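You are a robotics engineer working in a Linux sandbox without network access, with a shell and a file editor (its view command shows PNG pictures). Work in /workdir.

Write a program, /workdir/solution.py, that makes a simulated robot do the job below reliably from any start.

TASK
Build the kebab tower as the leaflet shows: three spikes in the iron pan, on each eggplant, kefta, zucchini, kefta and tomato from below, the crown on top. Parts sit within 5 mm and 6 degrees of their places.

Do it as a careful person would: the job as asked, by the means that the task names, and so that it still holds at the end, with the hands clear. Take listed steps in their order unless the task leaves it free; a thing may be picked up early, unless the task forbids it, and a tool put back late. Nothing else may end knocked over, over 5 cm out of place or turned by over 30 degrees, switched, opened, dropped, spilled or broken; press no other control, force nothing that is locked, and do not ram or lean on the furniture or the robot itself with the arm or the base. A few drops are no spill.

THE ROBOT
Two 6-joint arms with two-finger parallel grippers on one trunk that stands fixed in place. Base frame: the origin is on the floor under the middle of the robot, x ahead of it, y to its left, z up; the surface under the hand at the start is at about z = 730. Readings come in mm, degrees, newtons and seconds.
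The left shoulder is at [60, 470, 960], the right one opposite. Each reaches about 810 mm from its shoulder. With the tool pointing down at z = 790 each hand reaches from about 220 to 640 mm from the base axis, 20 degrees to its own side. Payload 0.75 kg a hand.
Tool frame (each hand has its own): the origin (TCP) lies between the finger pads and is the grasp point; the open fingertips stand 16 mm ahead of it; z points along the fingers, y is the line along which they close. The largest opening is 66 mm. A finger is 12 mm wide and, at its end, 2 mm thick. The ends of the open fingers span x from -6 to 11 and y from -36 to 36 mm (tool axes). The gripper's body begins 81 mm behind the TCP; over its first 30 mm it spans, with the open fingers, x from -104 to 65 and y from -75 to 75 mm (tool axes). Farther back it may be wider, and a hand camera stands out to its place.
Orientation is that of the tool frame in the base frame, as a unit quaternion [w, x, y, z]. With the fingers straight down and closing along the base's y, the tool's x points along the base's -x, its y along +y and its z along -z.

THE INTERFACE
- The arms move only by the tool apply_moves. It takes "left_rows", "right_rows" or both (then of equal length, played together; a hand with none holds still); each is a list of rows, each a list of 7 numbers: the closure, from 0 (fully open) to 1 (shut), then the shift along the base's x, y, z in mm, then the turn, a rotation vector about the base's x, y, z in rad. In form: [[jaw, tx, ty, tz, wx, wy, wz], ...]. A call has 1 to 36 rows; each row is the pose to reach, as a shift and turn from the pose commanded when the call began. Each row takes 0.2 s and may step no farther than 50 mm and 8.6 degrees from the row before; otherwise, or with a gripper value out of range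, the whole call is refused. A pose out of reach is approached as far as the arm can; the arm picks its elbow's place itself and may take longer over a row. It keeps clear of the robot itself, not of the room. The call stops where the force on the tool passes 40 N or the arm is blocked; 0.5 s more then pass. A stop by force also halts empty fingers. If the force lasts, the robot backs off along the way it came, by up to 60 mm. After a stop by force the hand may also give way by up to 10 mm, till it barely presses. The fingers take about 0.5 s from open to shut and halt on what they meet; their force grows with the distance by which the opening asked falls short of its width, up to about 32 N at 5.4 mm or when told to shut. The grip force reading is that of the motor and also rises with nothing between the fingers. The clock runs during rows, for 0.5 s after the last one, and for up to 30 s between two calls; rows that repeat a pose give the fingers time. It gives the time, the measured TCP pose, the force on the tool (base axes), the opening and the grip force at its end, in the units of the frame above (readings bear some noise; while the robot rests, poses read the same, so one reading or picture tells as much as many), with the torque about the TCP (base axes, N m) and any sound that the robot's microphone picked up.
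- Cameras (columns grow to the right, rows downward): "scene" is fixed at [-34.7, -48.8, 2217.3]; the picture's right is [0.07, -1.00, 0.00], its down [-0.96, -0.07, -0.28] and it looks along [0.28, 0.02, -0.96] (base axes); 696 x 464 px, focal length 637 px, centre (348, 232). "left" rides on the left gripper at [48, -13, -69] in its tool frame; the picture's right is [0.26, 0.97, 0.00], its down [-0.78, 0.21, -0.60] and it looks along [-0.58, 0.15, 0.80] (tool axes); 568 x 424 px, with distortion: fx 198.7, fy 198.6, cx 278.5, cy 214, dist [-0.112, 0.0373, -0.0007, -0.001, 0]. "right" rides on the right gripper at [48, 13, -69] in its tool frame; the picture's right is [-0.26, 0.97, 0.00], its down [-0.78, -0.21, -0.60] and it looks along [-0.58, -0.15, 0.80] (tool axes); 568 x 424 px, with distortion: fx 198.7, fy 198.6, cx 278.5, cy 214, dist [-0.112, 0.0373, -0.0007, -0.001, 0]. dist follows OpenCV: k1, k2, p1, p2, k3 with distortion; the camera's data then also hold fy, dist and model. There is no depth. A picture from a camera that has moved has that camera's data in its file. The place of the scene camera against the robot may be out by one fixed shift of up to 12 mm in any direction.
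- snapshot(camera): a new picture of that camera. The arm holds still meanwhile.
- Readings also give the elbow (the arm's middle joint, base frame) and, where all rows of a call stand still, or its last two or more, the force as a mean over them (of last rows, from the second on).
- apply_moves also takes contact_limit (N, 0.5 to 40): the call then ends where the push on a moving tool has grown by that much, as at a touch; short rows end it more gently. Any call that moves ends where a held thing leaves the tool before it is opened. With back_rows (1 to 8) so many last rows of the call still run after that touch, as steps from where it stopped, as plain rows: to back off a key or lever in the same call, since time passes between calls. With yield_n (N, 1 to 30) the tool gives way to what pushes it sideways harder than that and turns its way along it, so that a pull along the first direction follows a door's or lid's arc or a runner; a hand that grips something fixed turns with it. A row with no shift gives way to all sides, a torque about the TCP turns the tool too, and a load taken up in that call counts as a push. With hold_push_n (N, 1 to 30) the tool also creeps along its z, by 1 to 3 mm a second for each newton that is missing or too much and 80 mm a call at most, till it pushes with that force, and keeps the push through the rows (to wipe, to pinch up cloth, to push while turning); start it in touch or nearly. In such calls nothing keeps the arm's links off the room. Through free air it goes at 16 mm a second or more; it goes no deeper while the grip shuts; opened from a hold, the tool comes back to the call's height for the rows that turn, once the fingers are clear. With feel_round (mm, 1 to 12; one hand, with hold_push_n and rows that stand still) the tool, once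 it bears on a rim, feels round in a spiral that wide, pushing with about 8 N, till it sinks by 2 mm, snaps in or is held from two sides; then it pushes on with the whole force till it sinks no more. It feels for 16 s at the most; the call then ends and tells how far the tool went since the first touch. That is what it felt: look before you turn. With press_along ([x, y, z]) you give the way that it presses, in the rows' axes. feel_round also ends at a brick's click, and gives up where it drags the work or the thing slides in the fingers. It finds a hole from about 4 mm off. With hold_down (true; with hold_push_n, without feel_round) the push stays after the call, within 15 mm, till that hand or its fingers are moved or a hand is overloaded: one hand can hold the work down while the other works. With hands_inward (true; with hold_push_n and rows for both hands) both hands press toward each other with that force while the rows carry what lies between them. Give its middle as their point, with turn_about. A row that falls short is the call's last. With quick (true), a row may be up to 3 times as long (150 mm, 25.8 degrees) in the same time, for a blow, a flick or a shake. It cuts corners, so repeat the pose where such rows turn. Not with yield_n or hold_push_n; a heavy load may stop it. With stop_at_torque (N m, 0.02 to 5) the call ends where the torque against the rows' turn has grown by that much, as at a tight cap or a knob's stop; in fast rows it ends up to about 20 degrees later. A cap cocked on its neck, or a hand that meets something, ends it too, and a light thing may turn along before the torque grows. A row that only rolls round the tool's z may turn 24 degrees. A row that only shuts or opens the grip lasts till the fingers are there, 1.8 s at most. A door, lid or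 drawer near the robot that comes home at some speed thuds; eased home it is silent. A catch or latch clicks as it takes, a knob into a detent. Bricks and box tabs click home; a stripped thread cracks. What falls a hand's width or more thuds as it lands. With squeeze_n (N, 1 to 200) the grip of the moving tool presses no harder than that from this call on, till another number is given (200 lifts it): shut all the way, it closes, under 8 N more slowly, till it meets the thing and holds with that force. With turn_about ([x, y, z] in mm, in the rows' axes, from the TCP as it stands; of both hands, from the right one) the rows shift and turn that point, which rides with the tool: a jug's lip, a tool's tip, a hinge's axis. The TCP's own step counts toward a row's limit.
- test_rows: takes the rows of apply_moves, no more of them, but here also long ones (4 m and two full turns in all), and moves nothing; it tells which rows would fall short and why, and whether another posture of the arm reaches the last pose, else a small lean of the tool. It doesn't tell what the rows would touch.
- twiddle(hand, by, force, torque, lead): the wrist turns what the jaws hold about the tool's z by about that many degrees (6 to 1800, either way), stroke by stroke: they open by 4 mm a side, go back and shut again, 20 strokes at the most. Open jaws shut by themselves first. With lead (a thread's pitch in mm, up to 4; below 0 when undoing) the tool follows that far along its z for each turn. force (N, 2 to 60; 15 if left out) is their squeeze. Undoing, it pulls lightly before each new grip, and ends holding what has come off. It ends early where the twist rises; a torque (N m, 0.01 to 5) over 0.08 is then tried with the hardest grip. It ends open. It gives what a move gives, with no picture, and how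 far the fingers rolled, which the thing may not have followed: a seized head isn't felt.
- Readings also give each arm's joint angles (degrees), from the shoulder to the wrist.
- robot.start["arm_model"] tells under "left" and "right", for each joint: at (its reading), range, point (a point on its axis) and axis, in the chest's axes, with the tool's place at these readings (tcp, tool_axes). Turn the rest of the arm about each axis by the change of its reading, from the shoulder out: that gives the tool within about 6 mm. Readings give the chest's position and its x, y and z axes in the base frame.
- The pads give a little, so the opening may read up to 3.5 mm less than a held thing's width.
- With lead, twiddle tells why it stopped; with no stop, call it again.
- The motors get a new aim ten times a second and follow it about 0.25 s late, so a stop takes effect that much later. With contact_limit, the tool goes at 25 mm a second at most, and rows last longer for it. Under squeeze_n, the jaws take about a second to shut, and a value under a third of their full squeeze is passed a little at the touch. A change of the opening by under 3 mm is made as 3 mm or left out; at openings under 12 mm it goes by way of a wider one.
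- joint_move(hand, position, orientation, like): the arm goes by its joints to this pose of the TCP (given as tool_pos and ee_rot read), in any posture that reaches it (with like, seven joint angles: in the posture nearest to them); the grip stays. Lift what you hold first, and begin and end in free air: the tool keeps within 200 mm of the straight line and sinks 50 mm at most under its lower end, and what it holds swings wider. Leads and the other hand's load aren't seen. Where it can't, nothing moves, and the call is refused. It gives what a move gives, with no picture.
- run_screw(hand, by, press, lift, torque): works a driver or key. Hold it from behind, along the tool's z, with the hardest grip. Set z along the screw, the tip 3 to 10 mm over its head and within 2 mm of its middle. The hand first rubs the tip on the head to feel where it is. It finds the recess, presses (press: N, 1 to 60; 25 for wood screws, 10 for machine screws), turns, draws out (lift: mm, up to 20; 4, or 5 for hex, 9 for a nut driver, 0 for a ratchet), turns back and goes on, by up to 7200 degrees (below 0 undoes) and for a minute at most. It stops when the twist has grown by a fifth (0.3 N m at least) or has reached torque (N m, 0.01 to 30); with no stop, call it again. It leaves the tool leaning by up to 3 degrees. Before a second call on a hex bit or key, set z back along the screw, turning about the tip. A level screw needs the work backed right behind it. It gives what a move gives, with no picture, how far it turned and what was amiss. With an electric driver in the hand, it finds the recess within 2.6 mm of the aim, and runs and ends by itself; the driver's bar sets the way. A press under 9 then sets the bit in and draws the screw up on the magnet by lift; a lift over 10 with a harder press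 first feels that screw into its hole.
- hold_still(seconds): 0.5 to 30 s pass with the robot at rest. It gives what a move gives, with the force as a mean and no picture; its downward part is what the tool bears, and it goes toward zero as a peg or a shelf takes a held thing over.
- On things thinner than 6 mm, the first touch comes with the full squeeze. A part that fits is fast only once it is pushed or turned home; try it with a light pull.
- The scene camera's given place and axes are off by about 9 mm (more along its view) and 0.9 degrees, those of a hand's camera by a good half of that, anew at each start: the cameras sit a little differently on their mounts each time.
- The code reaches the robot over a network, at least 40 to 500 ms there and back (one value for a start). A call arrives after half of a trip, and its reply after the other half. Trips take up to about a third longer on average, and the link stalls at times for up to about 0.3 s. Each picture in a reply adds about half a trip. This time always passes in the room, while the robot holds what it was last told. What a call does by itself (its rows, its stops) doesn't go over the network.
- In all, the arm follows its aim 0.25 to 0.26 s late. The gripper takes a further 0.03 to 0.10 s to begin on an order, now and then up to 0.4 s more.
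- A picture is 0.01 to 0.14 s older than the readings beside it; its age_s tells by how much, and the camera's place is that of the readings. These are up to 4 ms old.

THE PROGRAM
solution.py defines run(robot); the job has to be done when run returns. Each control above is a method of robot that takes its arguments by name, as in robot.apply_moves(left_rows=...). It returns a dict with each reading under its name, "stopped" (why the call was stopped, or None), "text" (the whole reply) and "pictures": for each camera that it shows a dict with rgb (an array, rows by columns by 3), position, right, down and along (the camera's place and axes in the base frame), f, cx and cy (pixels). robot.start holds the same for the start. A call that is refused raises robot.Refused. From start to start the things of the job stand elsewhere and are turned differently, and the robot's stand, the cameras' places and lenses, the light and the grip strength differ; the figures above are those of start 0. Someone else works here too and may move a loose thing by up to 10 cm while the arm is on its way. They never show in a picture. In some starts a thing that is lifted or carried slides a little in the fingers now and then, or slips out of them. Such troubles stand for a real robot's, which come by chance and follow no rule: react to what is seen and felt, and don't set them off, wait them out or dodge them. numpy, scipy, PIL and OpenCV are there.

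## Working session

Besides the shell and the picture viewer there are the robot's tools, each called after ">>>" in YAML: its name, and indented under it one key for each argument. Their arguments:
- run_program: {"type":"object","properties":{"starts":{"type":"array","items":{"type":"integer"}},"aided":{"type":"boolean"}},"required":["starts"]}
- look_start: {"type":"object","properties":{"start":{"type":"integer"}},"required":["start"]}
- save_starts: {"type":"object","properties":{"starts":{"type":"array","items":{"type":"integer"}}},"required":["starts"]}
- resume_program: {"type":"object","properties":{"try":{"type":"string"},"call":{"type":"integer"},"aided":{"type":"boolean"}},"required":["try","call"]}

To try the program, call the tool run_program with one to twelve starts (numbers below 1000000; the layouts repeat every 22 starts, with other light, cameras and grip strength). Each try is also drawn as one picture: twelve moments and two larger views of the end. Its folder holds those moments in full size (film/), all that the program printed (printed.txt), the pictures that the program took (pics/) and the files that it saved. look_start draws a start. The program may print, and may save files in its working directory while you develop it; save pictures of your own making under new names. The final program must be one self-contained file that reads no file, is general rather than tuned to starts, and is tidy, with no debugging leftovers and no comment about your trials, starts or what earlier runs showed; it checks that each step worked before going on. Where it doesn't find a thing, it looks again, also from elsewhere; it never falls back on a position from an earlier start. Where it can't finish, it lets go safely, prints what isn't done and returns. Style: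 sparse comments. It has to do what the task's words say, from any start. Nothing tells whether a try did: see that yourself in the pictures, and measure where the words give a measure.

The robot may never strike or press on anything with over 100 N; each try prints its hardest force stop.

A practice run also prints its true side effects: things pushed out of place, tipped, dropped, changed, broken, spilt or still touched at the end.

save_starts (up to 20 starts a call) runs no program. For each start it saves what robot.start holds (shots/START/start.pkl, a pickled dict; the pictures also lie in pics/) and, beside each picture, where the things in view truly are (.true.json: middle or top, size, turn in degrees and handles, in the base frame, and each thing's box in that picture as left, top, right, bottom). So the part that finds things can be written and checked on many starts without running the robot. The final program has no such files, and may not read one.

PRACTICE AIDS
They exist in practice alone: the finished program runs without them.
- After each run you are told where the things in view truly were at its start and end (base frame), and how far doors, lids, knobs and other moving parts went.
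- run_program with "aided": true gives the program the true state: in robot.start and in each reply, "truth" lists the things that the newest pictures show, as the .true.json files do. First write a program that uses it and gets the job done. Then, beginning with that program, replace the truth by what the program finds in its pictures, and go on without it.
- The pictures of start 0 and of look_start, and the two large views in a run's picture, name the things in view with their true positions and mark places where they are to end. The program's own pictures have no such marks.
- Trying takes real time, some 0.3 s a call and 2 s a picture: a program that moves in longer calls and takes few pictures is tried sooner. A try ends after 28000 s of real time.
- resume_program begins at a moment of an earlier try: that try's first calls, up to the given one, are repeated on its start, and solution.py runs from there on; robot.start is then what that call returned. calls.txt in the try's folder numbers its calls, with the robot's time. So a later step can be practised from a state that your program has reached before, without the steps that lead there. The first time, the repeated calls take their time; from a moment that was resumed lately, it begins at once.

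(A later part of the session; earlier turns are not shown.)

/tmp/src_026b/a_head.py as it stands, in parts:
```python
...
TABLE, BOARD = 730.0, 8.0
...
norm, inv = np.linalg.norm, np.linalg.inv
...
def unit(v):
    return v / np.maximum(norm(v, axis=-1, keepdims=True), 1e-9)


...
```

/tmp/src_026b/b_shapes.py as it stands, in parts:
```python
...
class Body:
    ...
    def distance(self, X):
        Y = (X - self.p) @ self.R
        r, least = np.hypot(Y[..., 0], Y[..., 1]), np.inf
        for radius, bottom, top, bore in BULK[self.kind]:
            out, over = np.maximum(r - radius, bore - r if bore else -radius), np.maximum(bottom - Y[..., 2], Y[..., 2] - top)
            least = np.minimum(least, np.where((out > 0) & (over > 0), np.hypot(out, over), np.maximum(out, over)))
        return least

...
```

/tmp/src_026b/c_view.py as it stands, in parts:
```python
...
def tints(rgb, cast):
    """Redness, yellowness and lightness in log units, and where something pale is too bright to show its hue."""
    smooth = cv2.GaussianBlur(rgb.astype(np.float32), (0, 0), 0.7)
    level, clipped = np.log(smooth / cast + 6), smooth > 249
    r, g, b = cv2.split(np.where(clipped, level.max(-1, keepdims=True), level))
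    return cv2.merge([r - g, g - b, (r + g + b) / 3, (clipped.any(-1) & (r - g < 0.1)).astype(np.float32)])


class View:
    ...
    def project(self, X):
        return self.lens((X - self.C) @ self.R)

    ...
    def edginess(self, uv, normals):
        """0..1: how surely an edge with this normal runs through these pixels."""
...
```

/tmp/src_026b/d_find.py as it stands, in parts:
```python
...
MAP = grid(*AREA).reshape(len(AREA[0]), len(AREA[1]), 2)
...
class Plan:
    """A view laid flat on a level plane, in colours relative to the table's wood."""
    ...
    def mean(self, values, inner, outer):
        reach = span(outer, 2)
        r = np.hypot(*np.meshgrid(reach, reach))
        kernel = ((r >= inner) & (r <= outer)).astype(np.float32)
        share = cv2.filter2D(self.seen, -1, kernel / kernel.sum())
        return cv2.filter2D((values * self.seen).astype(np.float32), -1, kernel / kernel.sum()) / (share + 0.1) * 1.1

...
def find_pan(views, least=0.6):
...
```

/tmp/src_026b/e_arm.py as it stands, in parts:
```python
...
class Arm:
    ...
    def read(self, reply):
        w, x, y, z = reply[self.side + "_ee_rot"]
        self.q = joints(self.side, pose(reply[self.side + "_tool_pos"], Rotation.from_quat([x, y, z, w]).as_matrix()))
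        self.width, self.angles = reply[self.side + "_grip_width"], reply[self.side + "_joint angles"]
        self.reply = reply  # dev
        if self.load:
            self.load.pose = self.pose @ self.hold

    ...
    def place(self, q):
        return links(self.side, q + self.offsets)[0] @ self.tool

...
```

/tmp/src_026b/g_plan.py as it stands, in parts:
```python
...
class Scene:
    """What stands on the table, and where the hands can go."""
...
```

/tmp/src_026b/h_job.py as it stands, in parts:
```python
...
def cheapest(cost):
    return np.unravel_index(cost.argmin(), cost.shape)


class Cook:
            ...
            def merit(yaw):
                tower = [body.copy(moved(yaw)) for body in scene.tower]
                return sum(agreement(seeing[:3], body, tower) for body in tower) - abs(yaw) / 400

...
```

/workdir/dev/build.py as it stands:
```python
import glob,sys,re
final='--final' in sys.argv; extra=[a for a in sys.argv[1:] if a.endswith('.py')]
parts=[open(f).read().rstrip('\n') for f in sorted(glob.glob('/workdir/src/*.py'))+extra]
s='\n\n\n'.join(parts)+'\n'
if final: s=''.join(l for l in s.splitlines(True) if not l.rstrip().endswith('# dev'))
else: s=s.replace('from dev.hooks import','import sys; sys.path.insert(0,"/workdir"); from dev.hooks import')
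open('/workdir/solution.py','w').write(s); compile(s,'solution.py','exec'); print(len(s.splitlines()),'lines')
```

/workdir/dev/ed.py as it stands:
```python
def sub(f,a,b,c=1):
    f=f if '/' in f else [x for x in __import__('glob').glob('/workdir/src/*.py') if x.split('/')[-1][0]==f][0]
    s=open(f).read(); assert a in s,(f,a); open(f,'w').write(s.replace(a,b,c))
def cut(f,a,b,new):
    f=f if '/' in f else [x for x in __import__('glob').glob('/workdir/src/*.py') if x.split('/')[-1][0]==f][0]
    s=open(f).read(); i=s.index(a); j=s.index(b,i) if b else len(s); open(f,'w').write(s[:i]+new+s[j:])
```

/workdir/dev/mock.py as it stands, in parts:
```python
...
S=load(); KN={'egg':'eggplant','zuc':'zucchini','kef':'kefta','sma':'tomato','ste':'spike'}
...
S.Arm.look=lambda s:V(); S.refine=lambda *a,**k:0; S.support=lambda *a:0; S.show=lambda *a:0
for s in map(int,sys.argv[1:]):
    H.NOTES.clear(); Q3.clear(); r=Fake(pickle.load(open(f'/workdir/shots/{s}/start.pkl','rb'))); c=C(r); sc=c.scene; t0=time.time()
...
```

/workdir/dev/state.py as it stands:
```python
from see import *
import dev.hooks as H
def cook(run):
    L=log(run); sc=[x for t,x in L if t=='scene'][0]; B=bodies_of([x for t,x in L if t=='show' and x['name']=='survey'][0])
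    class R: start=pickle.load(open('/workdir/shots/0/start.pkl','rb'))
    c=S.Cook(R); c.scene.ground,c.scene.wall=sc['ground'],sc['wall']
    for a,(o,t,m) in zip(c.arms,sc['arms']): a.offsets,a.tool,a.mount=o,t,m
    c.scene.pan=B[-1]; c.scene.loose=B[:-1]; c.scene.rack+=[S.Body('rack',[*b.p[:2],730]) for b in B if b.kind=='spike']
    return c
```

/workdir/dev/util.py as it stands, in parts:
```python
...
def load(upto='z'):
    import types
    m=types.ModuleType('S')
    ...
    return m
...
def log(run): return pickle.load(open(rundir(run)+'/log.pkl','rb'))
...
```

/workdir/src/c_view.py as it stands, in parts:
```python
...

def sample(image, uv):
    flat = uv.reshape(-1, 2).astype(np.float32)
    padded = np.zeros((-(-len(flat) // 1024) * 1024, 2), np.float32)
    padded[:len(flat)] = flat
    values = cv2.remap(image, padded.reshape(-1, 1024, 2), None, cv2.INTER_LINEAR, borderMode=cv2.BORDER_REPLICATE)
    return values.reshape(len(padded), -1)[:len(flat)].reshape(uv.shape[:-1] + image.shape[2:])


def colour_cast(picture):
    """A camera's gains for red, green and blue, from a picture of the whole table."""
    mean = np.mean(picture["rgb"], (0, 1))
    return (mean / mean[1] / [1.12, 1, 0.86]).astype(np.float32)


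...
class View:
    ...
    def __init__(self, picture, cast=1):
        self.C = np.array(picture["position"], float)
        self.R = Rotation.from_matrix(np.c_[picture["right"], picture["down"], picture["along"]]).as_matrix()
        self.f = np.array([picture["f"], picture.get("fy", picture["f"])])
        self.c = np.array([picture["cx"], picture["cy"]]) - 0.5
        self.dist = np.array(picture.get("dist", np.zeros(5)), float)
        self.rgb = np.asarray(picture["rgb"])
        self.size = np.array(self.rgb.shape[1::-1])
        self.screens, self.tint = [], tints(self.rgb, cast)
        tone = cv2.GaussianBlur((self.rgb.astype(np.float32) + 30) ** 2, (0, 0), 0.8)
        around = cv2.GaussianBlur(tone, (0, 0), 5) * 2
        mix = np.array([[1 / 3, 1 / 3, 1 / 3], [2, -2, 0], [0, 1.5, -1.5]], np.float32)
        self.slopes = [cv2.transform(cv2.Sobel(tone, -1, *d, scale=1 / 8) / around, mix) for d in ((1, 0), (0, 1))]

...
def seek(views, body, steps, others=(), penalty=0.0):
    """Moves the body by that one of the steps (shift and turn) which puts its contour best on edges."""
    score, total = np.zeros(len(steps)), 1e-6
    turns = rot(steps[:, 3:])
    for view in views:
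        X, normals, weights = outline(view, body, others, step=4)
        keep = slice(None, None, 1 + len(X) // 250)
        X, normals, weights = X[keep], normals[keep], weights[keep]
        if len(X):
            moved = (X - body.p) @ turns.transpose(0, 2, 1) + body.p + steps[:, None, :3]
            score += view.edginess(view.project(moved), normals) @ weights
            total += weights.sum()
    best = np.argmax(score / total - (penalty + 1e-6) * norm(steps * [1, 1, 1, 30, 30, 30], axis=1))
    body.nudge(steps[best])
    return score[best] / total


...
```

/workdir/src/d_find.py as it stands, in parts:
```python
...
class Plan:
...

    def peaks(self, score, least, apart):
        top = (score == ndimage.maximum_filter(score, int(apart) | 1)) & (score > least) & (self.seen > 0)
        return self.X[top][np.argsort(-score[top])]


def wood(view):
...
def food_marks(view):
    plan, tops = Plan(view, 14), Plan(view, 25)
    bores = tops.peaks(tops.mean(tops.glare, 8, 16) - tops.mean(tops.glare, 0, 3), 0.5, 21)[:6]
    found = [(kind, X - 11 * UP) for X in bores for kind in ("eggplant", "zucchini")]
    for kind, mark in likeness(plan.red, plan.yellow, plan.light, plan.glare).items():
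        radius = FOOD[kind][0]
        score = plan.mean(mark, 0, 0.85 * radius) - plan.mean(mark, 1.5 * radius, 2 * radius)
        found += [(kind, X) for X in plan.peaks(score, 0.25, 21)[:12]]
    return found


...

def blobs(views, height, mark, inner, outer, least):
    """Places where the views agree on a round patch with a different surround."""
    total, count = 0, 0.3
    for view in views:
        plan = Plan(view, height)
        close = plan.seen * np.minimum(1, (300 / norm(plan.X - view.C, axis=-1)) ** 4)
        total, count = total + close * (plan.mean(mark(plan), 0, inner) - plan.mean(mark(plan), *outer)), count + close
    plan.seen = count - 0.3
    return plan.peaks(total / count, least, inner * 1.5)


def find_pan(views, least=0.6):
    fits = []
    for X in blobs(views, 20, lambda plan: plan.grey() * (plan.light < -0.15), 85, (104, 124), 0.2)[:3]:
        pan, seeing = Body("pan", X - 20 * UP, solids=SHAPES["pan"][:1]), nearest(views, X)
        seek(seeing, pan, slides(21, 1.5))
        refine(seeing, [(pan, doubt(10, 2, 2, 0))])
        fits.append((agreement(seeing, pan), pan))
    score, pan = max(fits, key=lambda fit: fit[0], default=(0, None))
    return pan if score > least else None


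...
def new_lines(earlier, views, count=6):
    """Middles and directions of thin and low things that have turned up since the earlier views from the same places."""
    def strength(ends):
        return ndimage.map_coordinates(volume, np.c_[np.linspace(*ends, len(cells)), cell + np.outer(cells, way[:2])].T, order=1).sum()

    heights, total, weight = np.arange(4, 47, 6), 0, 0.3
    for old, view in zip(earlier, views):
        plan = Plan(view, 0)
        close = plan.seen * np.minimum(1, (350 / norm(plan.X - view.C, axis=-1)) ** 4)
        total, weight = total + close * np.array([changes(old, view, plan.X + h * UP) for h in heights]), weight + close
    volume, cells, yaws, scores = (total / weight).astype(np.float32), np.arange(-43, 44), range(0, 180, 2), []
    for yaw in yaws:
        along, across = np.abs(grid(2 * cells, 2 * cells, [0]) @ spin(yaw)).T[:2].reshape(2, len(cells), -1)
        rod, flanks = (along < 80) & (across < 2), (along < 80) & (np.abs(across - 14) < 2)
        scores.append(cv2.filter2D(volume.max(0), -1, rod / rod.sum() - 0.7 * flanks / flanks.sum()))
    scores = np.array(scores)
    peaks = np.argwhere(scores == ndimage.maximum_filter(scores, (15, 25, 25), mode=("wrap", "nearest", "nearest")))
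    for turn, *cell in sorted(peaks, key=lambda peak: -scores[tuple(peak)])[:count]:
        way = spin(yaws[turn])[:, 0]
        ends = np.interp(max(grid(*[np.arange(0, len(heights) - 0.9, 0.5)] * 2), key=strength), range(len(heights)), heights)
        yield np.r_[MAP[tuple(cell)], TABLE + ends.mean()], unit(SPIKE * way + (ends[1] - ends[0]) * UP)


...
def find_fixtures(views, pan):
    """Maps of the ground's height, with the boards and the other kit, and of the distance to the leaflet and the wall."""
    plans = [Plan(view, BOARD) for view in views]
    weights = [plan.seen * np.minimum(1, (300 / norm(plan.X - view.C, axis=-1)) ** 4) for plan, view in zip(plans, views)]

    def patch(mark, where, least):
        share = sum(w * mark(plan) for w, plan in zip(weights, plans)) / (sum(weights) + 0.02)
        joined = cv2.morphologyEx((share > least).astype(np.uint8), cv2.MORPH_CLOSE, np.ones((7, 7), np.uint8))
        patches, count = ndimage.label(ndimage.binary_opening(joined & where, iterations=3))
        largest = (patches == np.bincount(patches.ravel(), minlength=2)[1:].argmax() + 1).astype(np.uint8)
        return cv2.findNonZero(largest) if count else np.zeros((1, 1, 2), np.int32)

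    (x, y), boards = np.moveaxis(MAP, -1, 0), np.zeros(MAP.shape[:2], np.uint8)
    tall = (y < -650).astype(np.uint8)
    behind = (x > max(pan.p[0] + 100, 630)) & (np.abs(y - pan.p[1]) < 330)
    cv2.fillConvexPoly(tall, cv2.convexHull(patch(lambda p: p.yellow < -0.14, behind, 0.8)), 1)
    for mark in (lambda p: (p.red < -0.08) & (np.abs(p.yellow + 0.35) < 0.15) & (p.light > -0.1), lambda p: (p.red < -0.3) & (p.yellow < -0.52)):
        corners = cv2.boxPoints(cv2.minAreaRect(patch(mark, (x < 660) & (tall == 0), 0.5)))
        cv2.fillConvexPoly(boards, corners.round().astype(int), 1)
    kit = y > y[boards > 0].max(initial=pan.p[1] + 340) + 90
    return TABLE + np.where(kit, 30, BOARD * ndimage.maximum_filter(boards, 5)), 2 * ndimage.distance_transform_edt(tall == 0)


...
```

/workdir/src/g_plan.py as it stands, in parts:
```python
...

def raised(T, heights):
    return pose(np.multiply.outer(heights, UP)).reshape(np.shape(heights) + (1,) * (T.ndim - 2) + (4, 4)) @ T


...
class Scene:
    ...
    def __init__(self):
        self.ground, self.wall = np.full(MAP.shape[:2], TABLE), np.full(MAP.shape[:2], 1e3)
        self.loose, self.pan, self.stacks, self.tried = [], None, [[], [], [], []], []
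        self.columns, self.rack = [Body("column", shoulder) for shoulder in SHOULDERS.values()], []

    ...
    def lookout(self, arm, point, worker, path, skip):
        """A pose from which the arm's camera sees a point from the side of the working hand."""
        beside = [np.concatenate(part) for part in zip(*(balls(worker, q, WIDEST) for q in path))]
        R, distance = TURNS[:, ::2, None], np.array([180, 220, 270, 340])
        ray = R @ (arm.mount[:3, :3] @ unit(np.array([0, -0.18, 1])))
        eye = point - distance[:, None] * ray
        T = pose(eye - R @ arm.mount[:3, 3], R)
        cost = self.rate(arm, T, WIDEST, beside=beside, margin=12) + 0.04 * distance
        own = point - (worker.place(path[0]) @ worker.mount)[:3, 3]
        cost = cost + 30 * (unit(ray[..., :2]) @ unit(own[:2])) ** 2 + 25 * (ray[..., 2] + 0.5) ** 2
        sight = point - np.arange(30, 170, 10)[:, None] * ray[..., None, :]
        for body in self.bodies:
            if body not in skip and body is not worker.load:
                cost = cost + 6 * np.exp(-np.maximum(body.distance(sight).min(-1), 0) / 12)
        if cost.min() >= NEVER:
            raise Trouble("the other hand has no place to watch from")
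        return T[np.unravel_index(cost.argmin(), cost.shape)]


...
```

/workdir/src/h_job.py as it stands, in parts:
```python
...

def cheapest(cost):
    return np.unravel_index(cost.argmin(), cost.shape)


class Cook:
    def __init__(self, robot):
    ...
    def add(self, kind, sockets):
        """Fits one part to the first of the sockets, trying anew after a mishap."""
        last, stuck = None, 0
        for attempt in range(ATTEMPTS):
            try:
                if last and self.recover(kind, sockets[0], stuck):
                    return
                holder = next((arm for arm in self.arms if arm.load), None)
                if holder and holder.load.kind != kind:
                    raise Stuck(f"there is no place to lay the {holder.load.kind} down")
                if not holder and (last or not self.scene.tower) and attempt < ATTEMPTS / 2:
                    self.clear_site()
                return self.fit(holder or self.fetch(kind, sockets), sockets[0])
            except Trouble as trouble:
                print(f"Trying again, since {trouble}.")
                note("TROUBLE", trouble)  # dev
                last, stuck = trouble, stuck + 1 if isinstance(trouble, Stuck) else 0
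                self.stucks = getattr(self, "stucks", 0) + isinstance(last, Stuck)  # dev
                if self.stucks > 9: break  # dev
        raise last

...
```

```bash
cd /workdir/dev; sed -n 340,362p ../runs/028_start5001/notes.txt | grep -v -E "stages|in hand" | cut -c1-200; echo ...; sed -n 385,450p ../runs/028_start5001/notes.txt | grep -v -E "stages|found" | cut -c1-200; python3 - <<'EOF'
from util import *
for t,x in log('028_start5001'):
    if t=='play' and 380<x['call']<409: print(x['call'],x['side'],np.degrees(x['q']),np.degrees(x['command']), 'reach' in x['text'])
EOF
```

```text
[c374 p169 97s]   miss [-0.2   1.02 94.44] above 83.5 force [1.5, 1.1, 1.3]
[c377 p171 97s]   measure side shift [0.98 0.56 0.84] base moved [-1.02 -0.41  0.03] lean 0.99 0.62 scores [0.69 0.97 0.79 0.86]
[c377 p171 97s]   miss [ 1.04  0.05 68.35] above 83.5 force [1.5, 0.3, 2.5]
[c378 p171 97s]   lowered 52.11 short 0.31
[c382 p173 97s]   PLACED kefta True [0. 0. 0.] 0.62 0.95
[c382 p173 98s] FETCH tomato 0 [322.59 203.86 743.78] costs [28.23 29.43 25.61 13.71 15.24 11.08 19.37 20.57 16.75]
[c382 p173 98s]   pick left heading 60.4 tilt 45.0 rise 0.22
[c384 p174 98s]   confirm tomato [2.44 0.74 0.92] lean 4.63 score 0.98
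[c386 p175 100s]   confirm tomato [-0.39 -0.44  0.17] lean 3.69 score 0.97
[c388 p175 100s]   gripped 36.9 of 37.4  miss [-1.08  0.64  1.67] 6.8
[c390 p176 100s]   approach cost 46.54 height 5.0 heading -56.3 [-42.77  59.54  35.9   -8.24  47.49  15.49]
[c396 p178 101s]   measure side shift [ 0.85 -1.56 -1.28] base moved [-0.32 -2.15 -0.35] lean 0.5 0.55 scores [0.97 0.85 0.88 0.92]
[c396 p178 101s]   miss [ 1.29  0.81 67.78] above 59.5 force [-0.1, -0.5, 0.5]
[c399 p180 101s]   measure side shift [ 0.27 -0.83 -1.13] base moved [ 1.33 -0.14 -0.  ] lean 0.55 0.56 scores [0.97 0.91 0.72 1.  ]
[c399 p180 101s]   miss [-0.87 -0.53 45.21] above 59.5 force [13.9, -13.2, 0.6]
...
[c425 p191 104s]   in hand 0 [0.94 0.21 7.24] [0.08 0.21 0.09] lean 0.34 score 0.95 width 36.3
[c425 p191 104s]   measure side shift [-0.35 -0.25 -0.92] base moved [-0.83  0.34 -0.  ] lean 0.5 0.58 scores [0.98 1.   0.69 1.  ]
[c425 p191 104s]   miss [ 0.17 -0.46 43.08] above 59.5 force [1.6, -2.1, 1.3]
[c426 p191 104s]   lowered 27.13 short 0.68
[c430 p193 104s]   PLACED tomato True [0. 0. 0.] 0.58 0.98
[c430 p193 105s] FETCH tomato 2 [704.03 283.27 746.54] costs [22.75]
[c430 p193 105s]   pick left heading 17.26 tilt 45.0 rise 0.0
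[c432 p194 105s]   confirm tomato [0.42 0.14 0.13] lean 4.05 score 0.99
[c434 p195 106s]   confirm tomato [-0.02 -0.06  0.15] lean 2.45 score 0.99
[c436 p195 106s]   gripped 36.6 of 37.4  miss [2.6  0.04 1.05] 5.7
[c438 p196 106s]   in hand 0 [0.7  0.4  7.31] [0.31 0.4  0.36] lean 1.57 score 0.81 width 36.6
[c438 p196 106s]   approach cost 8.37 height 15.9 heading -59.14 [-50.25  49.72  56.64  -8.21  32.57  17.19]
[c443 p198 107s]   in hand 0 [0.53 0.4  7.5 ] [-0.17  0.01  0.19] lean 0.99 score 0.97 width 36.6
[c443 p198 107s]   measure side shift [0.02 4.94 6.98] base moved [-3.15  1.2   0.46] lean 1.22 0.68 scores [0.99 0.6  0.86 0.57]
[c443 p198 107s]   miss [ 2.86 -1.36 66.71] above 59.5 force [2.4, -2.4, 2.7]
[c446 p200 107s]   in hand 0 [0.48 0.45 7.59] [-0.    0.04  0.03] lean 0.56 score 0.97 width 36.6
[c446 p200 107s]   measure side shift [ 1.4  -2.71 -1.34] base moved [-0.71  0.4   0.4 ] lean 0.41 0.34 scores [0.99 0.77 0.89 0.42]
[c446 p200 107s]   miss [ 1.74  0.25 57.9 ] above 59.5 force [2.7, -2.7, 2.0]
[c449 p202 107s]   in hand 0 [0.63 0.39 7.27] [ 0.26 -0.06 -0.47] lean 2.44 score 0.96 width 36.6
[c449 p202 107s]   measure side shift [ 1.16 -1.64 -0.28] base moved [ 1.29 -1.78 -0.06] lean 2.56 0.37 scores [0.98 0.83 0.86 0.29]
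[c449 p202 107s]   miss [-0.09 -0.25 48.86] above 59.5 force [-0.3, 0.2, 4.9]
[c449 p202 107s]   NOT ENTERED
[c453 p204 107s]   in hand 0 [0.67 0.35 7.19] [ 0.06 -0.05 -0.1 ] lean 2.23 score 0.96 width 36.6
[c453 p204 107s]   measure side shift [-3.4   4.85  0.78] base moved [-2.31  1.64  0.01] lean 2.36 0.32 scores [0.98 0.58 0.84 0.78]
[c453 p204 107s]   miss [ 2.67 -2.79 58.98] above 59.5 force [-2.7, 1.6, 0.3]
[c456 p206 107s]   in hand 0 [0.59 0.37 7.32] [-0.08  0.01  0.11] lean 0.15 score 0.98 width 36.6
[c456 p206 107s]   measure side shift [ 0.63 -0.89 -0.17] base moved [ 4.28 -4.81 -0.08] lean 0.36 0.13 scores [1.   0.75 0.91 0.73]
[c456 p206 107s]   miss [-4.03  5.43 57.41] above 59.5 force [1.9, -3.2, 2.5]
[c459 p208 108s]   in hand 0 [0.54 0.39 7.44] [0.01 0.   0.03] lean 0.48 score 0.97 width 36.6
[c459 p208 108s]   measure side shift [-1.66  2.35  0.36] base moved [-1.43  2.06  0.05] lean 0.42 0.33 scores [0.99 0.62 0.85 0.67]
[c459 p208 108s]   miss [ 2.28 -2.31 56.49] above 59.5 force [-5.6, 7.3, -1.4]
[c462 p210 108s]   in hand 0 [0.58 0.38 7.38] [ 0.09 -0.01 -0.14] lean 0.58 score 0.98 width 36.6
[c462 p210 108s]   measure side shift [ 0.55 -0.79 -0.13] base moved [ 2.37 -3.55 -0.15] lean 0.69 0.37 scores [1.   0.67 0.91 0.68]
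[c462 p210 108s]   miss [-3.49  4.16 58.6 ] above 59.5 force [2.0, -1.7, 2.6]
[c465 p212 108s]   in hand 0 [0.53 0.39 7.41] [-0.06  0.02  0.05] lean 0.53 score 0.97 width 36.6
[c465 p212 108s]   measure side shift [-1.27  2.52  1.28] base moved [-2.17  2.95  0.14] lean 0.68 0.28 scores [0.99 0.71 0.9  0.63]
[c465 p212 108s]   miss [ 2.43 -2.12 57.69] above 59.5 force [-1.1, 1.6, 1.8]
[c467 p212 108s] TROUBLE the tomato does not go in
[c468 p212 108s]   approach cost 8.83 height 0.0 heading -119.44 [-28.16  42.28  95.48 -41.47  54.38 122.62]
[c470 p213 108s]   in hand 0 [0.09 0.22 8.31] [-0.41 -0.18  0.85] lean 0.7 score 0.97 width 36.6
[c475 p214 108s]   confirm tomato [ 0.84  0.29 -1.37] lean 2.31 score 0.99
[c507 p228 114s]   PLACED tomato False [0. 0. 0.] 0.28 0.38
[c507 p228 122s] FETCH tomato 2 [402.21 162.26 751.77] costs [18.88]
[c507 p228 122s]   pick left heading -125.15 tilt 45.0 rise 0.45
[c509 p229 122s]   confirm tomato [-0.99 -1.46  0.26] lean 1.97 score 0.99
[c511 p230 123s]   confirm tomato [0.21 0.34 0.45] lean 1.73 score 0.97
[c513 p230 123s]   gripped 35.7 of 37.4  miss [ 1.76 -2.48  1.5 ] 7.7
[c515 p231 123s]   in hand 0 [1.2  0.06 6.45] [-0.03  0.06 -0.04] lean 1.6 score 0.97 width 35.7
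[c515 p231 123s]   approach cost 8.83 height 15.9 heading -59.48 [-50.35  50.05  55.47  -7.69  34.36  16.48]
[c519 p233 124s]   in hand 0 [1.57 0.51 6.65] [0.37 0.45 0.2 ] lean 0.51 score 0.98 width 35.7
[c519 p233 124s]   measure side shift [-0.62  5.86  7.12] base moved [ 0.68 -0.65 -0.27] lean 0.61 0.28 scores [1.   0.61 0.93 0.32]
383 left [ -64.34   37.31   99.58   40.37   75.57 -144.54] [ -64.62   37.02   99.72   40.6    75.95 -144.96] False
385 left [ -63.71   40.45  101.68   41.6    67.5  -149.6 ] [ -63.79   40.29  101.18   42.03   67.33 -149.89] False
387 left [ -63.77   42.65  100.69   42.13   67.56 -150.18] [ -63.98   42.34  100.78   42.1    67.68 -150.11] False
389 left [ -63.89   36.06  102.13   41.16   71.41 -146.47] [ -63.97   34.26  102.13   41.19   72.14 -146.49] False
391 right [ 18.64 -11.75 118.24   1.16  71.91   1.98] [ 18.42 -12.97 118.4    1.28  71.97   1.81] False
392 left [-58.87  24.48  70.14  29.64  94.6  -92.78] [-59.09  23.91  69.48  29.73  94.35 -92.89] False
393 left [-42.82  61.36  19.48  -6.22  61.47  12.12] [-42.66  60.62  18.86  -6.34  61.38  12.17] False
394 right [ 38.95  14.98  92.45  11.96  31.63 -14.13] [ 39.08  14.52  91.94  12.13  31.03 -14.36] False
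397 left [-43.03  58.13  30.33  -6.94  53.53  13.78] [-43.03  55.93  29.56  -6.84  53.65  13.7 ] False
400 left [-42.95  59.13  36.1   -8.08  47.35  15.71] [-42.81  58.86  35.23  -8.07  47.45  15.58] False
402 left [-42.98  63.11  14.62  -5.92  63.84  12.05] [-42.92  60.25  18.73  -6.04  61.85  12.08] False
405 left [-42.96  63.18  13.28  -5.78  65.01  11.76] [-15.86  50.75  62.97  -3.29  26.46   6.01] True
407 left [-32.59  45.18  60.58  23.95  61.27 -64.18] [-32.65  42.88  60.5   24.02  61.24 -64.27] False
408 left [ -25.65   36.92   93.88   46.31   55.6  -120.42] [ -25.72   36.61   93.84   46.46   55.36 -120.27] False
```

```bash
cd /workdir/dev; python3 see.py 028_start5001 p197,p198,p199,p200,p205,p206,p207,p208 55 3.5 4
```

```text
(no output)
```

View /workdir/v/a.png

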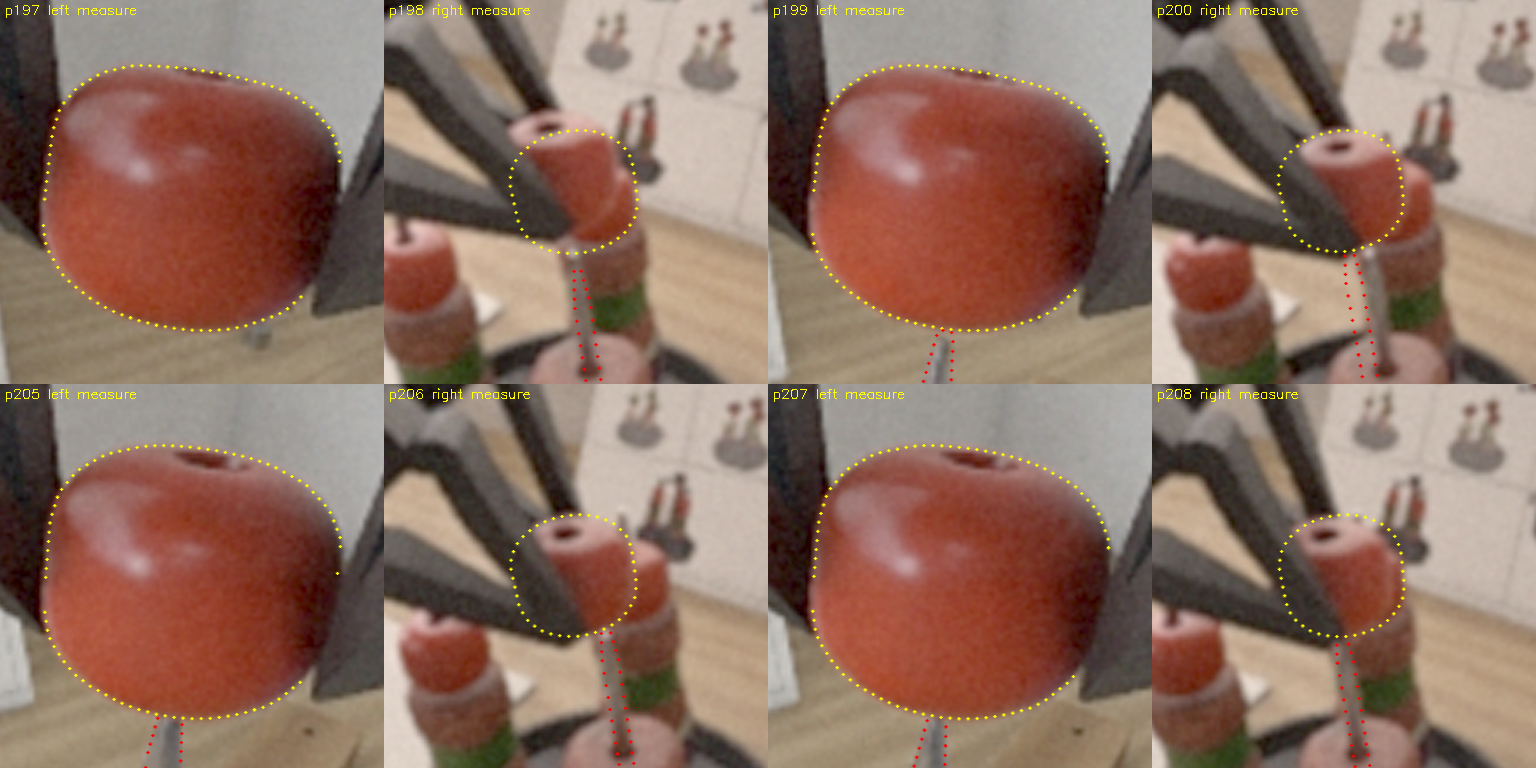

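```bash
cd /workdir/dev; python3 - <<'EOF'
from ed import *
sub('c','''        if len(X):
            moved = (X - body.p) @ turns.transpose(0, 2, 1) + body.p + steps[:, None, :3]
            score += view.edginess(view.project(moved), normals) @ weights
            total += weights.sum()
''','''        total += weights.sum()
        for part in np.array_split(np.arange(len(steps)), 1 + len(steps) // 400) if len(X) else []:
            moved = (X - body.p) @ turns[part].transpose(0, 2, 1) + body.p + steps[part, None, :3]
            score[part] += view.edginess(view.project(moved), normals) @ weights
''')
cut('d','def blobs(','def find_pan(','''def pooled(views, height, mark, caution):
    """A map's mean over the views, of which the near ones count most. It fades where little is seen."""
    total, weight = 0, 0
    for view in views:
        plan = Plan(view, height)
        close = plan.seen * np.minimum(1, (300 / norm(plan.X - view.C, axis=-1)) ** 4)
        total, weight = total + close * mark(plan), weight + close
    return total / (weight + caution)


def blobs(views, height, mark, inner, outer, least):
    """Places where the views agree on a round patch with a different surround."""
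    score = pooled(views, height, lambda plan: plan.mean(mark(plan), 0, inner) - plan.mean(mark(plan), *outer), 0.3)
    return peaks(score, height, least, inner * 1.5)


''')
sub('d','''
    def peaks(self, score, least, apart):
        top = (score == ndimage.maximum_filter(score, int(apart) | 1)) & (score > least) & (self.seen > 0)
        return self.X[top][np.argsort(-score[top])]
''','''

def peaks(score, height, least, apart, where=True):
    top = (score == ndimage.maximum_filter(score, int(apart) | 1)) & (score > least) & where
    return np.c_[MAP[top], np.full(top.sum(), TABLE + height)][np.argsort(-score[top])]
''')
sub('d','tops.peaks(tops.mean(tops.glare, 8, 16) - tops.mean(tops.glare, 0, 3), 0.5, 21)','peaks(tops.mean(tops.glare, 8, 16) - tops.mean(tops.glare, 0, 3), 25, 0.5, 21, tops.seen > 0)')
sub('d','plan.peaks(score, 0.25, 21)','peaks(score, 14, 0.25, 21, plan.seen > 0)')
sub('d','''    plans = [Plan(view, BOARD) for view in views]
    weights = [plan.seen * np.minimum(1, (300 / norm(plan.X - view.C, axis=-1)) ** 4) for plan, view in zip(plans, views)]

''','')
sub('d','''        share = sum(w * mark(plan) for w, plan in zip(weights, plans)) / (sum(weights) + 0.02)
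''','''        share = pooled(views, BOARD, mark, 0.02)
''')
sub('d','''    peaks = np.argwhere(scores ==''','''    tops = np.argwhere(scores ==''')
sub('d','''in sorted(peaks, key=lambda peak: -scores[tuple(peak)])''','''in sorted(tops, key=lambda top: -scores[tuple(top)])''')
EOF
cat ed.py; grep -n "peaks" ../src/*.py | cut -c1-150; python3 t51.py 028_start5001
cd /workdir; python3 - <<'EOF'
import glob,re,numpy as np
for f in sorted(glob.glob('runs/0[12]*/notes.txt')):
    T=open(f).read()
    if 'INJECT' in T: continue
    kind=None; ev=[]; first=True
    for l in T.splitlines():
        if m:=re.search(r'FETCH (\w+)',l): kind=m[1]
        if 'gripped' in l: first=True
        if m:=re.search(r'in hand 0 \[.*?\] \[(.*?)\]',l):
            d=np.linalg.norm([float(x) for x in m[1].split()])
            if d>(6 if first else 3): ev.append((kind,round(d),'first'*first))
            first=False
        if re.search('LOST|not where',l): ev.append(l.split('] ')[1][:50])
    if ev: print(f.split('/')[1],ev[:6])
EOF
```

```text
def sub(f,a,b,c=1):
    f=f if '/' in f else [x for x in __import__('glob').glob('/workdir/src/*.py') if x.split('/')[-1][0]==f][0]
    s=open(f).read(); assert a in s,(f,a); open(f,'w').write(s.replace(a,b,c))
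def cut(f,a,b,new):
    f=f if '/' in f else [x for x in __import__('glob').glob('/workdir/src/*.py') if x.split('/')[-1][0]==f][0]
    s=open(f).read(); i=s.index(a); j=s.index(b,i) if b else len(s); open(f,'w').write(s[:i]+new+s[j:])
../src/c_view.py:135:    peaks = np.where((middle >= left) & (middle > right), np.sqrt(middle), 0) * np.exp(-0.7 * (offsets[1:-1] / reach) ** 2)
../src/c_view.py:136:    best, rows = peaks.argmax(1), np.arange(len(X))
../src/c_view.py:139:    quality = view.edginess(line[rows, best + 1], normals) * (peaks[rows, best] > 0)
../src/d_find.py:30:def peaks(score, height, least, apart, where=True):
../src/d_find.py:70:    bores = peaks(tops.mean(tops.glare, 8, 16) - tops.mean(tops.glare, 0, 3), 25, 0.5, 21, tops.seen > 0)[:6]
../src/d_find.py:75:        found += [(kind, X) for X in peaks(score, 14, 0.25, 21, plan.seen > 0)[:12]]
../src/d_find.py:154:    return peaks(score, height, least, inner * 1.5)
{'VmHWM': 101, 'RssAnon': 49, 'RssFile': 50}
views          now 149 peak 157 {'VmHWM': 271, 'RssAnon': 216, 'RssFile': 54} 0.6s
mount          now 149 peak 159 {'VmHWM': 271, 'RssAnon': 216, 'RssFile': 55} 2.8s
calibrate      now 149 peak 181 {'VmHWM': 298, 'RssAnon': 217, 'RssFile': 59} 26.5s
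pan            now 149 peak 185 {'VmHWM': 305, 'RssAnon': 217, 'RssFile': 59} 1.5s
fixtures       now 152 peak 185 {'VmHWM': 306, 'RssAnon': 222, 'RssFile': 60} 1.5s
notice         now 149 peak 185 {'VmHWM': 306, 'RssAnon': 223, 'RssFile': 60} 19.4s
[] 19
rate spike     now 149 peak 166 {'VmHWM': 306, 'RssAnon': 223, 'RssFile': 60} 0.4s
rate kefta     now 150 peak 200 {'VmHWM': 329, 'RssAnon': 229, 'RssFile': 60} 2.2s
rate crown     now 149 peak 155 {'VmHWM': 329, 'RssAnon': 229, 'RssFile': 60} 0.1s
lookout        now 150 peak 152 {'VmHWM': 329, 'RssAnon': 229, 'RssFile': 60} 0.1s
spots          now 149 peak 150 {'VmHWM': 329, 'RssAnon': 229, 'RssFile': 60} 0.0s
012_start0 ['TROUBLE the kefta is not where it was']
012_start4 ['LOST kefta [556.01   6.93 951.51]']
012_start5 ['TROUBLE the kefta is not where it was', 'TROUBLE the kefta is not where it was']
014_start11 ['LOST spike [ 455.69 -100.03  776.59]', 'TROUBLE the kefta is not where it was', 'TROUBLE the kefta is not where it was', 'TROUBLE the kefta is not where it was', 'TROUBLE the kefta is not where it was', 'TROUBLE the kefta is not where it was']
014_start8 ['TROUBLE the crown is not where it was']
015_start13 ['TROUBLE the spike is not where it was', 'TROUBLE the spike is not where it was']
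015_start19 ['TROUBLE the kefta is not where it was', 'TROUBLE the kefta is not where it was', 'TROUBLE the kefta is not where it was', 'TROUBLE the kefta is not where it was']
017_start13 [('spike', 6, 'first'), ('tomato', 3, '')]
017_start19 [(None, 3, '')]
017_start23 ['TROUBLE the eggplant is not where it was', ('kefta', 5, ''), ('kefta', 4, ''), ('tomato', 4, '')]
017_start24 ['TROUBLE the eggplant is not where it was']
025_start2211 [('eggplant', 6, '')]
025_start2253 ['TROUBLE the crown is not where it was']
025_start2262 [('kefta', 5, '')]
025_start2280 [('spike', 4, ''), ('eggplant', 3, ''), ('kefta', 3, '')]
026_start2203 [('kefta', 7, 'first'), 'TROUBLE the crown is not where it was']
026_start2216 [('tomato', 3, '')]
026_start2241 [('kefta', 5, ''), 'LOST crown [ 649.47 -567.29  855.95]']
028_start5001 [('spike', 5, ''), ('zucchini', 4, '')]
028_start5002 ['TROUBLE the crown is not where it was']
028_start5008 [('spike', 28, 'first'), ('eggplant', 3, '')]
028_start5010 [('kefta', 7, '')]
```

```bash
cd /workdir/dev; grep -n "sample(" ../src/*.py | grep -v -E "\.tint|slopes" ; python3 - <<'EOF'
from ed import *
cut('c','def sample(','def colour_cast','''FINE = np.float32(4096)


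def packed(image):
    return cv2.multiply(image, (float(FINE),) * 4, dtype=cv2.CV_16S)


def sample(image, uv):
    """The values of a packed image at these pixels."""
    flat = uv.reshape(-1, 2).astype(np.float32)
    padded = np.zeros((-(-len(flat) // 1024) * 1024, 2), np.float32)
    padded[:len(flat)] = flat
    values = cv2.remap(image, padded.reshape(-1, 1024, 2), None, cv2.INTER_LINEAR, borderMode=cv2.BORDER_REPLICATE)
    return values.reshape(len(padded), -1)[:len(flat)].reshape(uv.shape[:-1] + image.shape[2:]) / FINE


''')
sub('c','return cv2.multiply(image, (float(FINE),) * 4, dtype=cv2.CV_16S)','return np.clip(np.rint(image * FINE), -32767, 32767).astype(np.int16)')
sub('c','[], tints(self.rgb, cast)','[], packed(tints(self.rgb, cast))')
sub('c','[cv2.transform(cv2.Sobel(tone, -1, *d, scale=1 / 8) / around, mix) for d','[packed(cv2.transform(cv2.Sobel(tone, -1, *d, scale=1 / 8) / around, mix)) for d')
sub('c','''    peaks = np.where((middle >= left)''','''    merit = np.where((middle >= left)''')
sub('c','best, rows = peaks.argmax(1)','best, rows = merit.argmax(1)')
sub('c','(peaks[rows, best] > 0)','(merit[rows, best] > 0)')
EOF
python3 t51.py 028_start5001; (python3 t42.py 0 0 2 > /tmp/a0.txt & python3 t42.py 0 1 2 > /tmp/a1.txt; wait); cat /tmp/a0.txt /tmp/a1.txt | cut -c1-170 | grep -v -E "pan -?[01] -?[01] ground [0-9] wall [0-9]$"; cat /tmp/a0.txt /tmp/a1.txt | wc -l
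```

```text
../src/c_view.py:3:def sample(image, uv):
{'VmHWM': 101, 'RssAnon': 49, 'RssFile': 50}
views          now 85 peak 97 {'VmHWM': 207, 'RssAnon': 152, 'RssFile': 54} 0.6s
mount          now 85 peak 95 {'VmHWM': 207, 'RssAnon': 152, 'RssFile': 55} 2.8s
calibrate      now 85 peak 117 {'VmHWM': 231, 'RssAnon': 160, 'RssFile': 59} 25.9s
pan            now 85 peak 120 {'VmHWM': 237, 'RssAnon': 158, 'RssFile': 59} 1.6s
fixtures       now 88 peak 121 {'VmHWM': 238, 'RssAnon': 158, 'RssFile': 60} 1.5s
notice         now 85 peak 121 {'VmHWM': 239, 'RssAnon': 164, 'RssFile': 60} 19.9s
[] 19
rate spike     now 85 peak 101 {'VmHWM': 239, 'RssAnon': 164, 'RssFile': 60} 0.4s
rate kefta     now 85 peak 136 {'VmHWM': 260, 'RssAnon': 163, 'RssFile': 60} 2.1s
rate crown     now 85 peak 91 {'VmHWM': 260, 'RssAnon': 163, 'RssFile': 60} 0.1s
lookout        now 85 peak 88 {'VmHWM': 260, 'RssAnon': 163, 'RssFile': 60} 0.1s
spots          now 85 peak 86 {'VmHWM': 260, 'RssAnon': 163, 'RssFile': 60} 0.0s
012_start0 pan 0 -0 ground 74 wall 7
019_start10 pan 0 -0 ground 13 wall 6
019_start12 pan 0 0 ground 5 wall 24
014_start14 pan 0 0 ground 71 wall 6
015_start18 pan 0 -0 ground 10 wall 53
017_start23 pan 0 0 ground 8 wall 8 EXTRA [('eggplant', array([275., 400., 741.]), np.float64(1.0))] LOST [('zucchini', array([277., 400., 749.]))]
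018_start1 pan 0 0 ground 11 wall 13
018_start3 pan 0 0 ground 0 wall 10
018_start5 pan 0 0 ground 10 wall 24
019_start7 pan 0 -0 ground 15 wall 4
019_start11 pan 0 0 ground 11 wall 5
017_start13 pan 0 0 ground 2 wall 11
015_start15 pan 1 -0 ground 11 wall 45
015_start17 pan 1 -0 ground 13 wall 44
017_start19 pan 0 -0 ground 23 wall 16
017_start22 pan 0 0 ground 18 wall 3
017_start24 pan 0 -0 ground 7 wall 201
52
```

```bash
cd /workdir/dev; python3 - <<'EOF'
from ed import *
sub('g','''        """A pose from which the arm's camera sees a point from the side of the working hand."""''','''        """A pose from which the arm's camera sees a point from the side of the working hand, with nothing before or behind it."""''')
sub('g','''        sight = point - np.arange(30, 170, 10)[:, None] * ray[..., None, :]
''','''        cost = cost + sum(20 * np.exp(-((ray - earlier) ** 2).sum(-1) / 0.1) for earlier in self.watched)
        sight = point - np.arange(BEHIND, 170, 10)[:, None] * ray[..., None, :]
''')
sub('g','''        return T[np.unravel_index(cost.argmin(), cost.shape)]
''','''        self.watched.append(ray[cheapest(cost)[:2]])
        return T[cheapest(cost)]
''')
sub('g','''self.loose, self.pan, self.stacks, self.tried = [], None, [[], [], [], []], []''','''self.loose, self.pan, self.stacks, self.tried, self.watched = [], None, [[], [], [], []], [], []''')
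sub('h','''def cheapest(cost):
    return np.unravel_index(cost.argmin(), cost.shape)


''','')
sub('g','''def raised(T, heights):''','''def cheapest(cost):
    return np.unravel_index(cost.argmin(), cost.shape)


def raised(T, heights):''')
sub('h','''        last, stuck = None, 0
''','''        last, stuck, self.scene.watched = None, 0, []
''')
s=open('mock.py').read()
s=s.replace("for s in map(int,sys.argv[1:]):","""old=S.Scene.lookout; ST=[]
def both(sc,arm,point,worker,path,skip):
    row=[worker.load.kind]
    for S.BEHIND in (30,-110):
        sc.watched=[]; T=old(sc,arm,point,worker,path,skip); eye=(T@arm.mount)[:3,3]; ray=S.unit(point-eye); own=point-(worker.place(path[0])@worker.mount)[:3,3]
        others=[b for b in sc.tower if b not in skip]
        f=lambda ds:min([b.distance(point+ds[:,None]*ray).min() for b in others] or [99])
        row+=[np.degrees(np.arccos(abs(S.unit(ray[:2])@S.unit(own[:2])))),np.degrees(np.arcsin(-ray[2])),S.norm(point-eye),f(np.arange(30,140,5)),f(-np.arange(30,170,5))]
    ST.append(row); pickle.dump(ST,open('/tmp/st%s.pkl'%sys.argv[1],'wb')); return T
S.Scene.lookout=both
for s in map(int,sys.argv[1:]):""")
open('t52.py','w').write(s)
EOF
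(python3 t52.py 0 2 4 6 8 10 | cut -c1-60 & python3 t52.py 1 3 5 7 9 11 | cut -c1-60; wait); python3 - <<'EOF'
import pickle,numpy as np
np.set_printoptions(precision=0,suppress=True,linewidth=200)
R=pickle.load(open('/tmp/st0.pkl','rb'))+pickle.load(open('/tmp/st1.pkl','rb'))
print('columns: angle to own view, elevation, distance, room behind, room before; old then new')
for k in('spike','eggplant','kefta','zucchini','tomato','crown'):
    A=np.array([r[1:] for r in R if r[0]==k])
    for q in(0,20,50,100): print('%-9s'%k,'%3d'%q,np.percentile(A[:,:5],q,axis=0),np.percentile(A[:,5:],q,axis=0))
EOF
```

```text
0 ok relays 0 rows 2659 t 67 [] q3 [46. 50. 52. 52. 54. 59.]
2 ok relays 0 rows 2780 t 53 [] q3 [44. 48. 48. 56. 57. 60.]
4 ok relays 0 rows 2694 t 57 [] q3 [42. 50. 51. 51. 52. 52.]
6 ok relays 1 rows 2975 t 74 [] q3 [48. 49. 61. 61. 61. 63.]
8 ok relays 0 rows 2638 t 79 [] q3 [43. 47. 54. 54. 56. 57.]
10 ok relays 0 rows 2888 t 74 [] q3 [47. 53. 54. 60. 61. 61.
1 ok relays 0 rows 2695 t 68 [] q3 [50. 52. 52. 53. 53. 55.]
3 ok relays 0 rows 2586 t 52 [89] q3 [36. 41. 43. 46. 46. 48
5 ok relays 0 rows 2709 t 57 [77] q3 [36. 38. 43. 47. 47. 50
7 ok relays 0 rows 2644 t 66 [77] q3 [42. 43. 43. 52. 52. 54
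9 ok relays 1 rows 2700 t 92 [] q3 [45. 56. 56. 62. 62. 63.]
11 ok relays 0 rows 2739 t 77 [] q3 [52. 56. 60. 61. 62. 67.
columns: angle to own view, elevation, distance, room behind, room before; old then new
spike       0 [ 84.  24. 220.  26.  22.] [ 84.  24. 220.  26.  22.]
spike      20 [ 85.  34. 270.  35.  49.] [ 85.  34. 270.  35.  49.]
spike      50 [ 89.  34. 270.  76.  99.] [ 89.  34. 270.  76.  99.]
spike     100 [ 90.  44. 270.  99. 104.] [ 90.  44. 270.  99. 104.]
eggplant    0 [ 69.  24. 220.  -3.  44.] [ 69.  24. 220.  15.  44.]
eggplant   20 [ 82.  24. 220.  77.  49.] [ 82.  24. 220.  77.  49.]
eggplant   50 [ 88.  24. 220.  87.  61.] [ 87.  24. 220.  87.  61.]
eggplant  100 [ 89.  34. 220. 107. 106.] [ 89.  34. 270. 107. 107.]
kefta       0 [ 83.  24. 220.  -6.  43.] [ 73.  24. 220.  10.  43.]
kefta      20 [ 86.  24. 220.  39.  45.] [ 86.  24. 220.  39.  45.]
kefta      50 [ 88.  24. 220.  85.  60.] [ 88.  24. 220.  85.  60.]
kefta     100 [ 89.  34. 220. 105. 109.] [ 89.  34. 270. 105. 109.]
zucchini    0 [ 82.  24. 220.   3.  41.] [ 76.  24. 220.  12.  41.]
zucchini   20 [ 87.  24. 220.  80.  43.] [ 86.  24. 220.  80.  43.]
zucchini   50 [ 88.  24. 220.  87.  57.] [ 88.  24. 220.  87.  57.]
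zucchini  100 [ 90.  34. 220. 106. 107.] [ 90.  34. 220. 106. 107.]
tomato      0 [ 80.  24. 220.  -9.  46.] [ 68.  24. 180.  13.  46.]
tomato     20 [ 83.  24. 220.  15.  50.] [ 82.  24. 220.  21.  50.]
tomato     50 [ 87.  24. 220.  72.  66.] [ 87.  24. 220.  72.  66.]
tomato    100 [ 90.  34. 270.  95. 103.] [ 90.  34. 270.  95. 103.]
crown       0 [ 83.  24. 220.   9.  17.] [ 81.  24. 220.  13.  17.]
crown      20 [ 86.  24. 220.  11.  17.] [ 84.  24. 220.  15.  17.]
crown      50 [ 87.  24. 220.  15.  21.] [ 87.  24. 220.  18.  19.]
crown     100 [ 90.  34. 220.  25.  27.] [ 89.  34. 220.  25.  25.]
```

```bash
cd /workdir/dev; python3 - <<'EOF'
from ed import *
sub('g','np.arange(BEHIND, 170, 10)','np.arange(-110, 170, 10)')
EOF
cd ..; python3 dev/build.py; (for i in $(seq 1 400); do free -m | awk '/Mem/{print $3}'; sleep 8; done > /tmp/mem.txt 2>&1 &) 
```

```text
1703 lines
```

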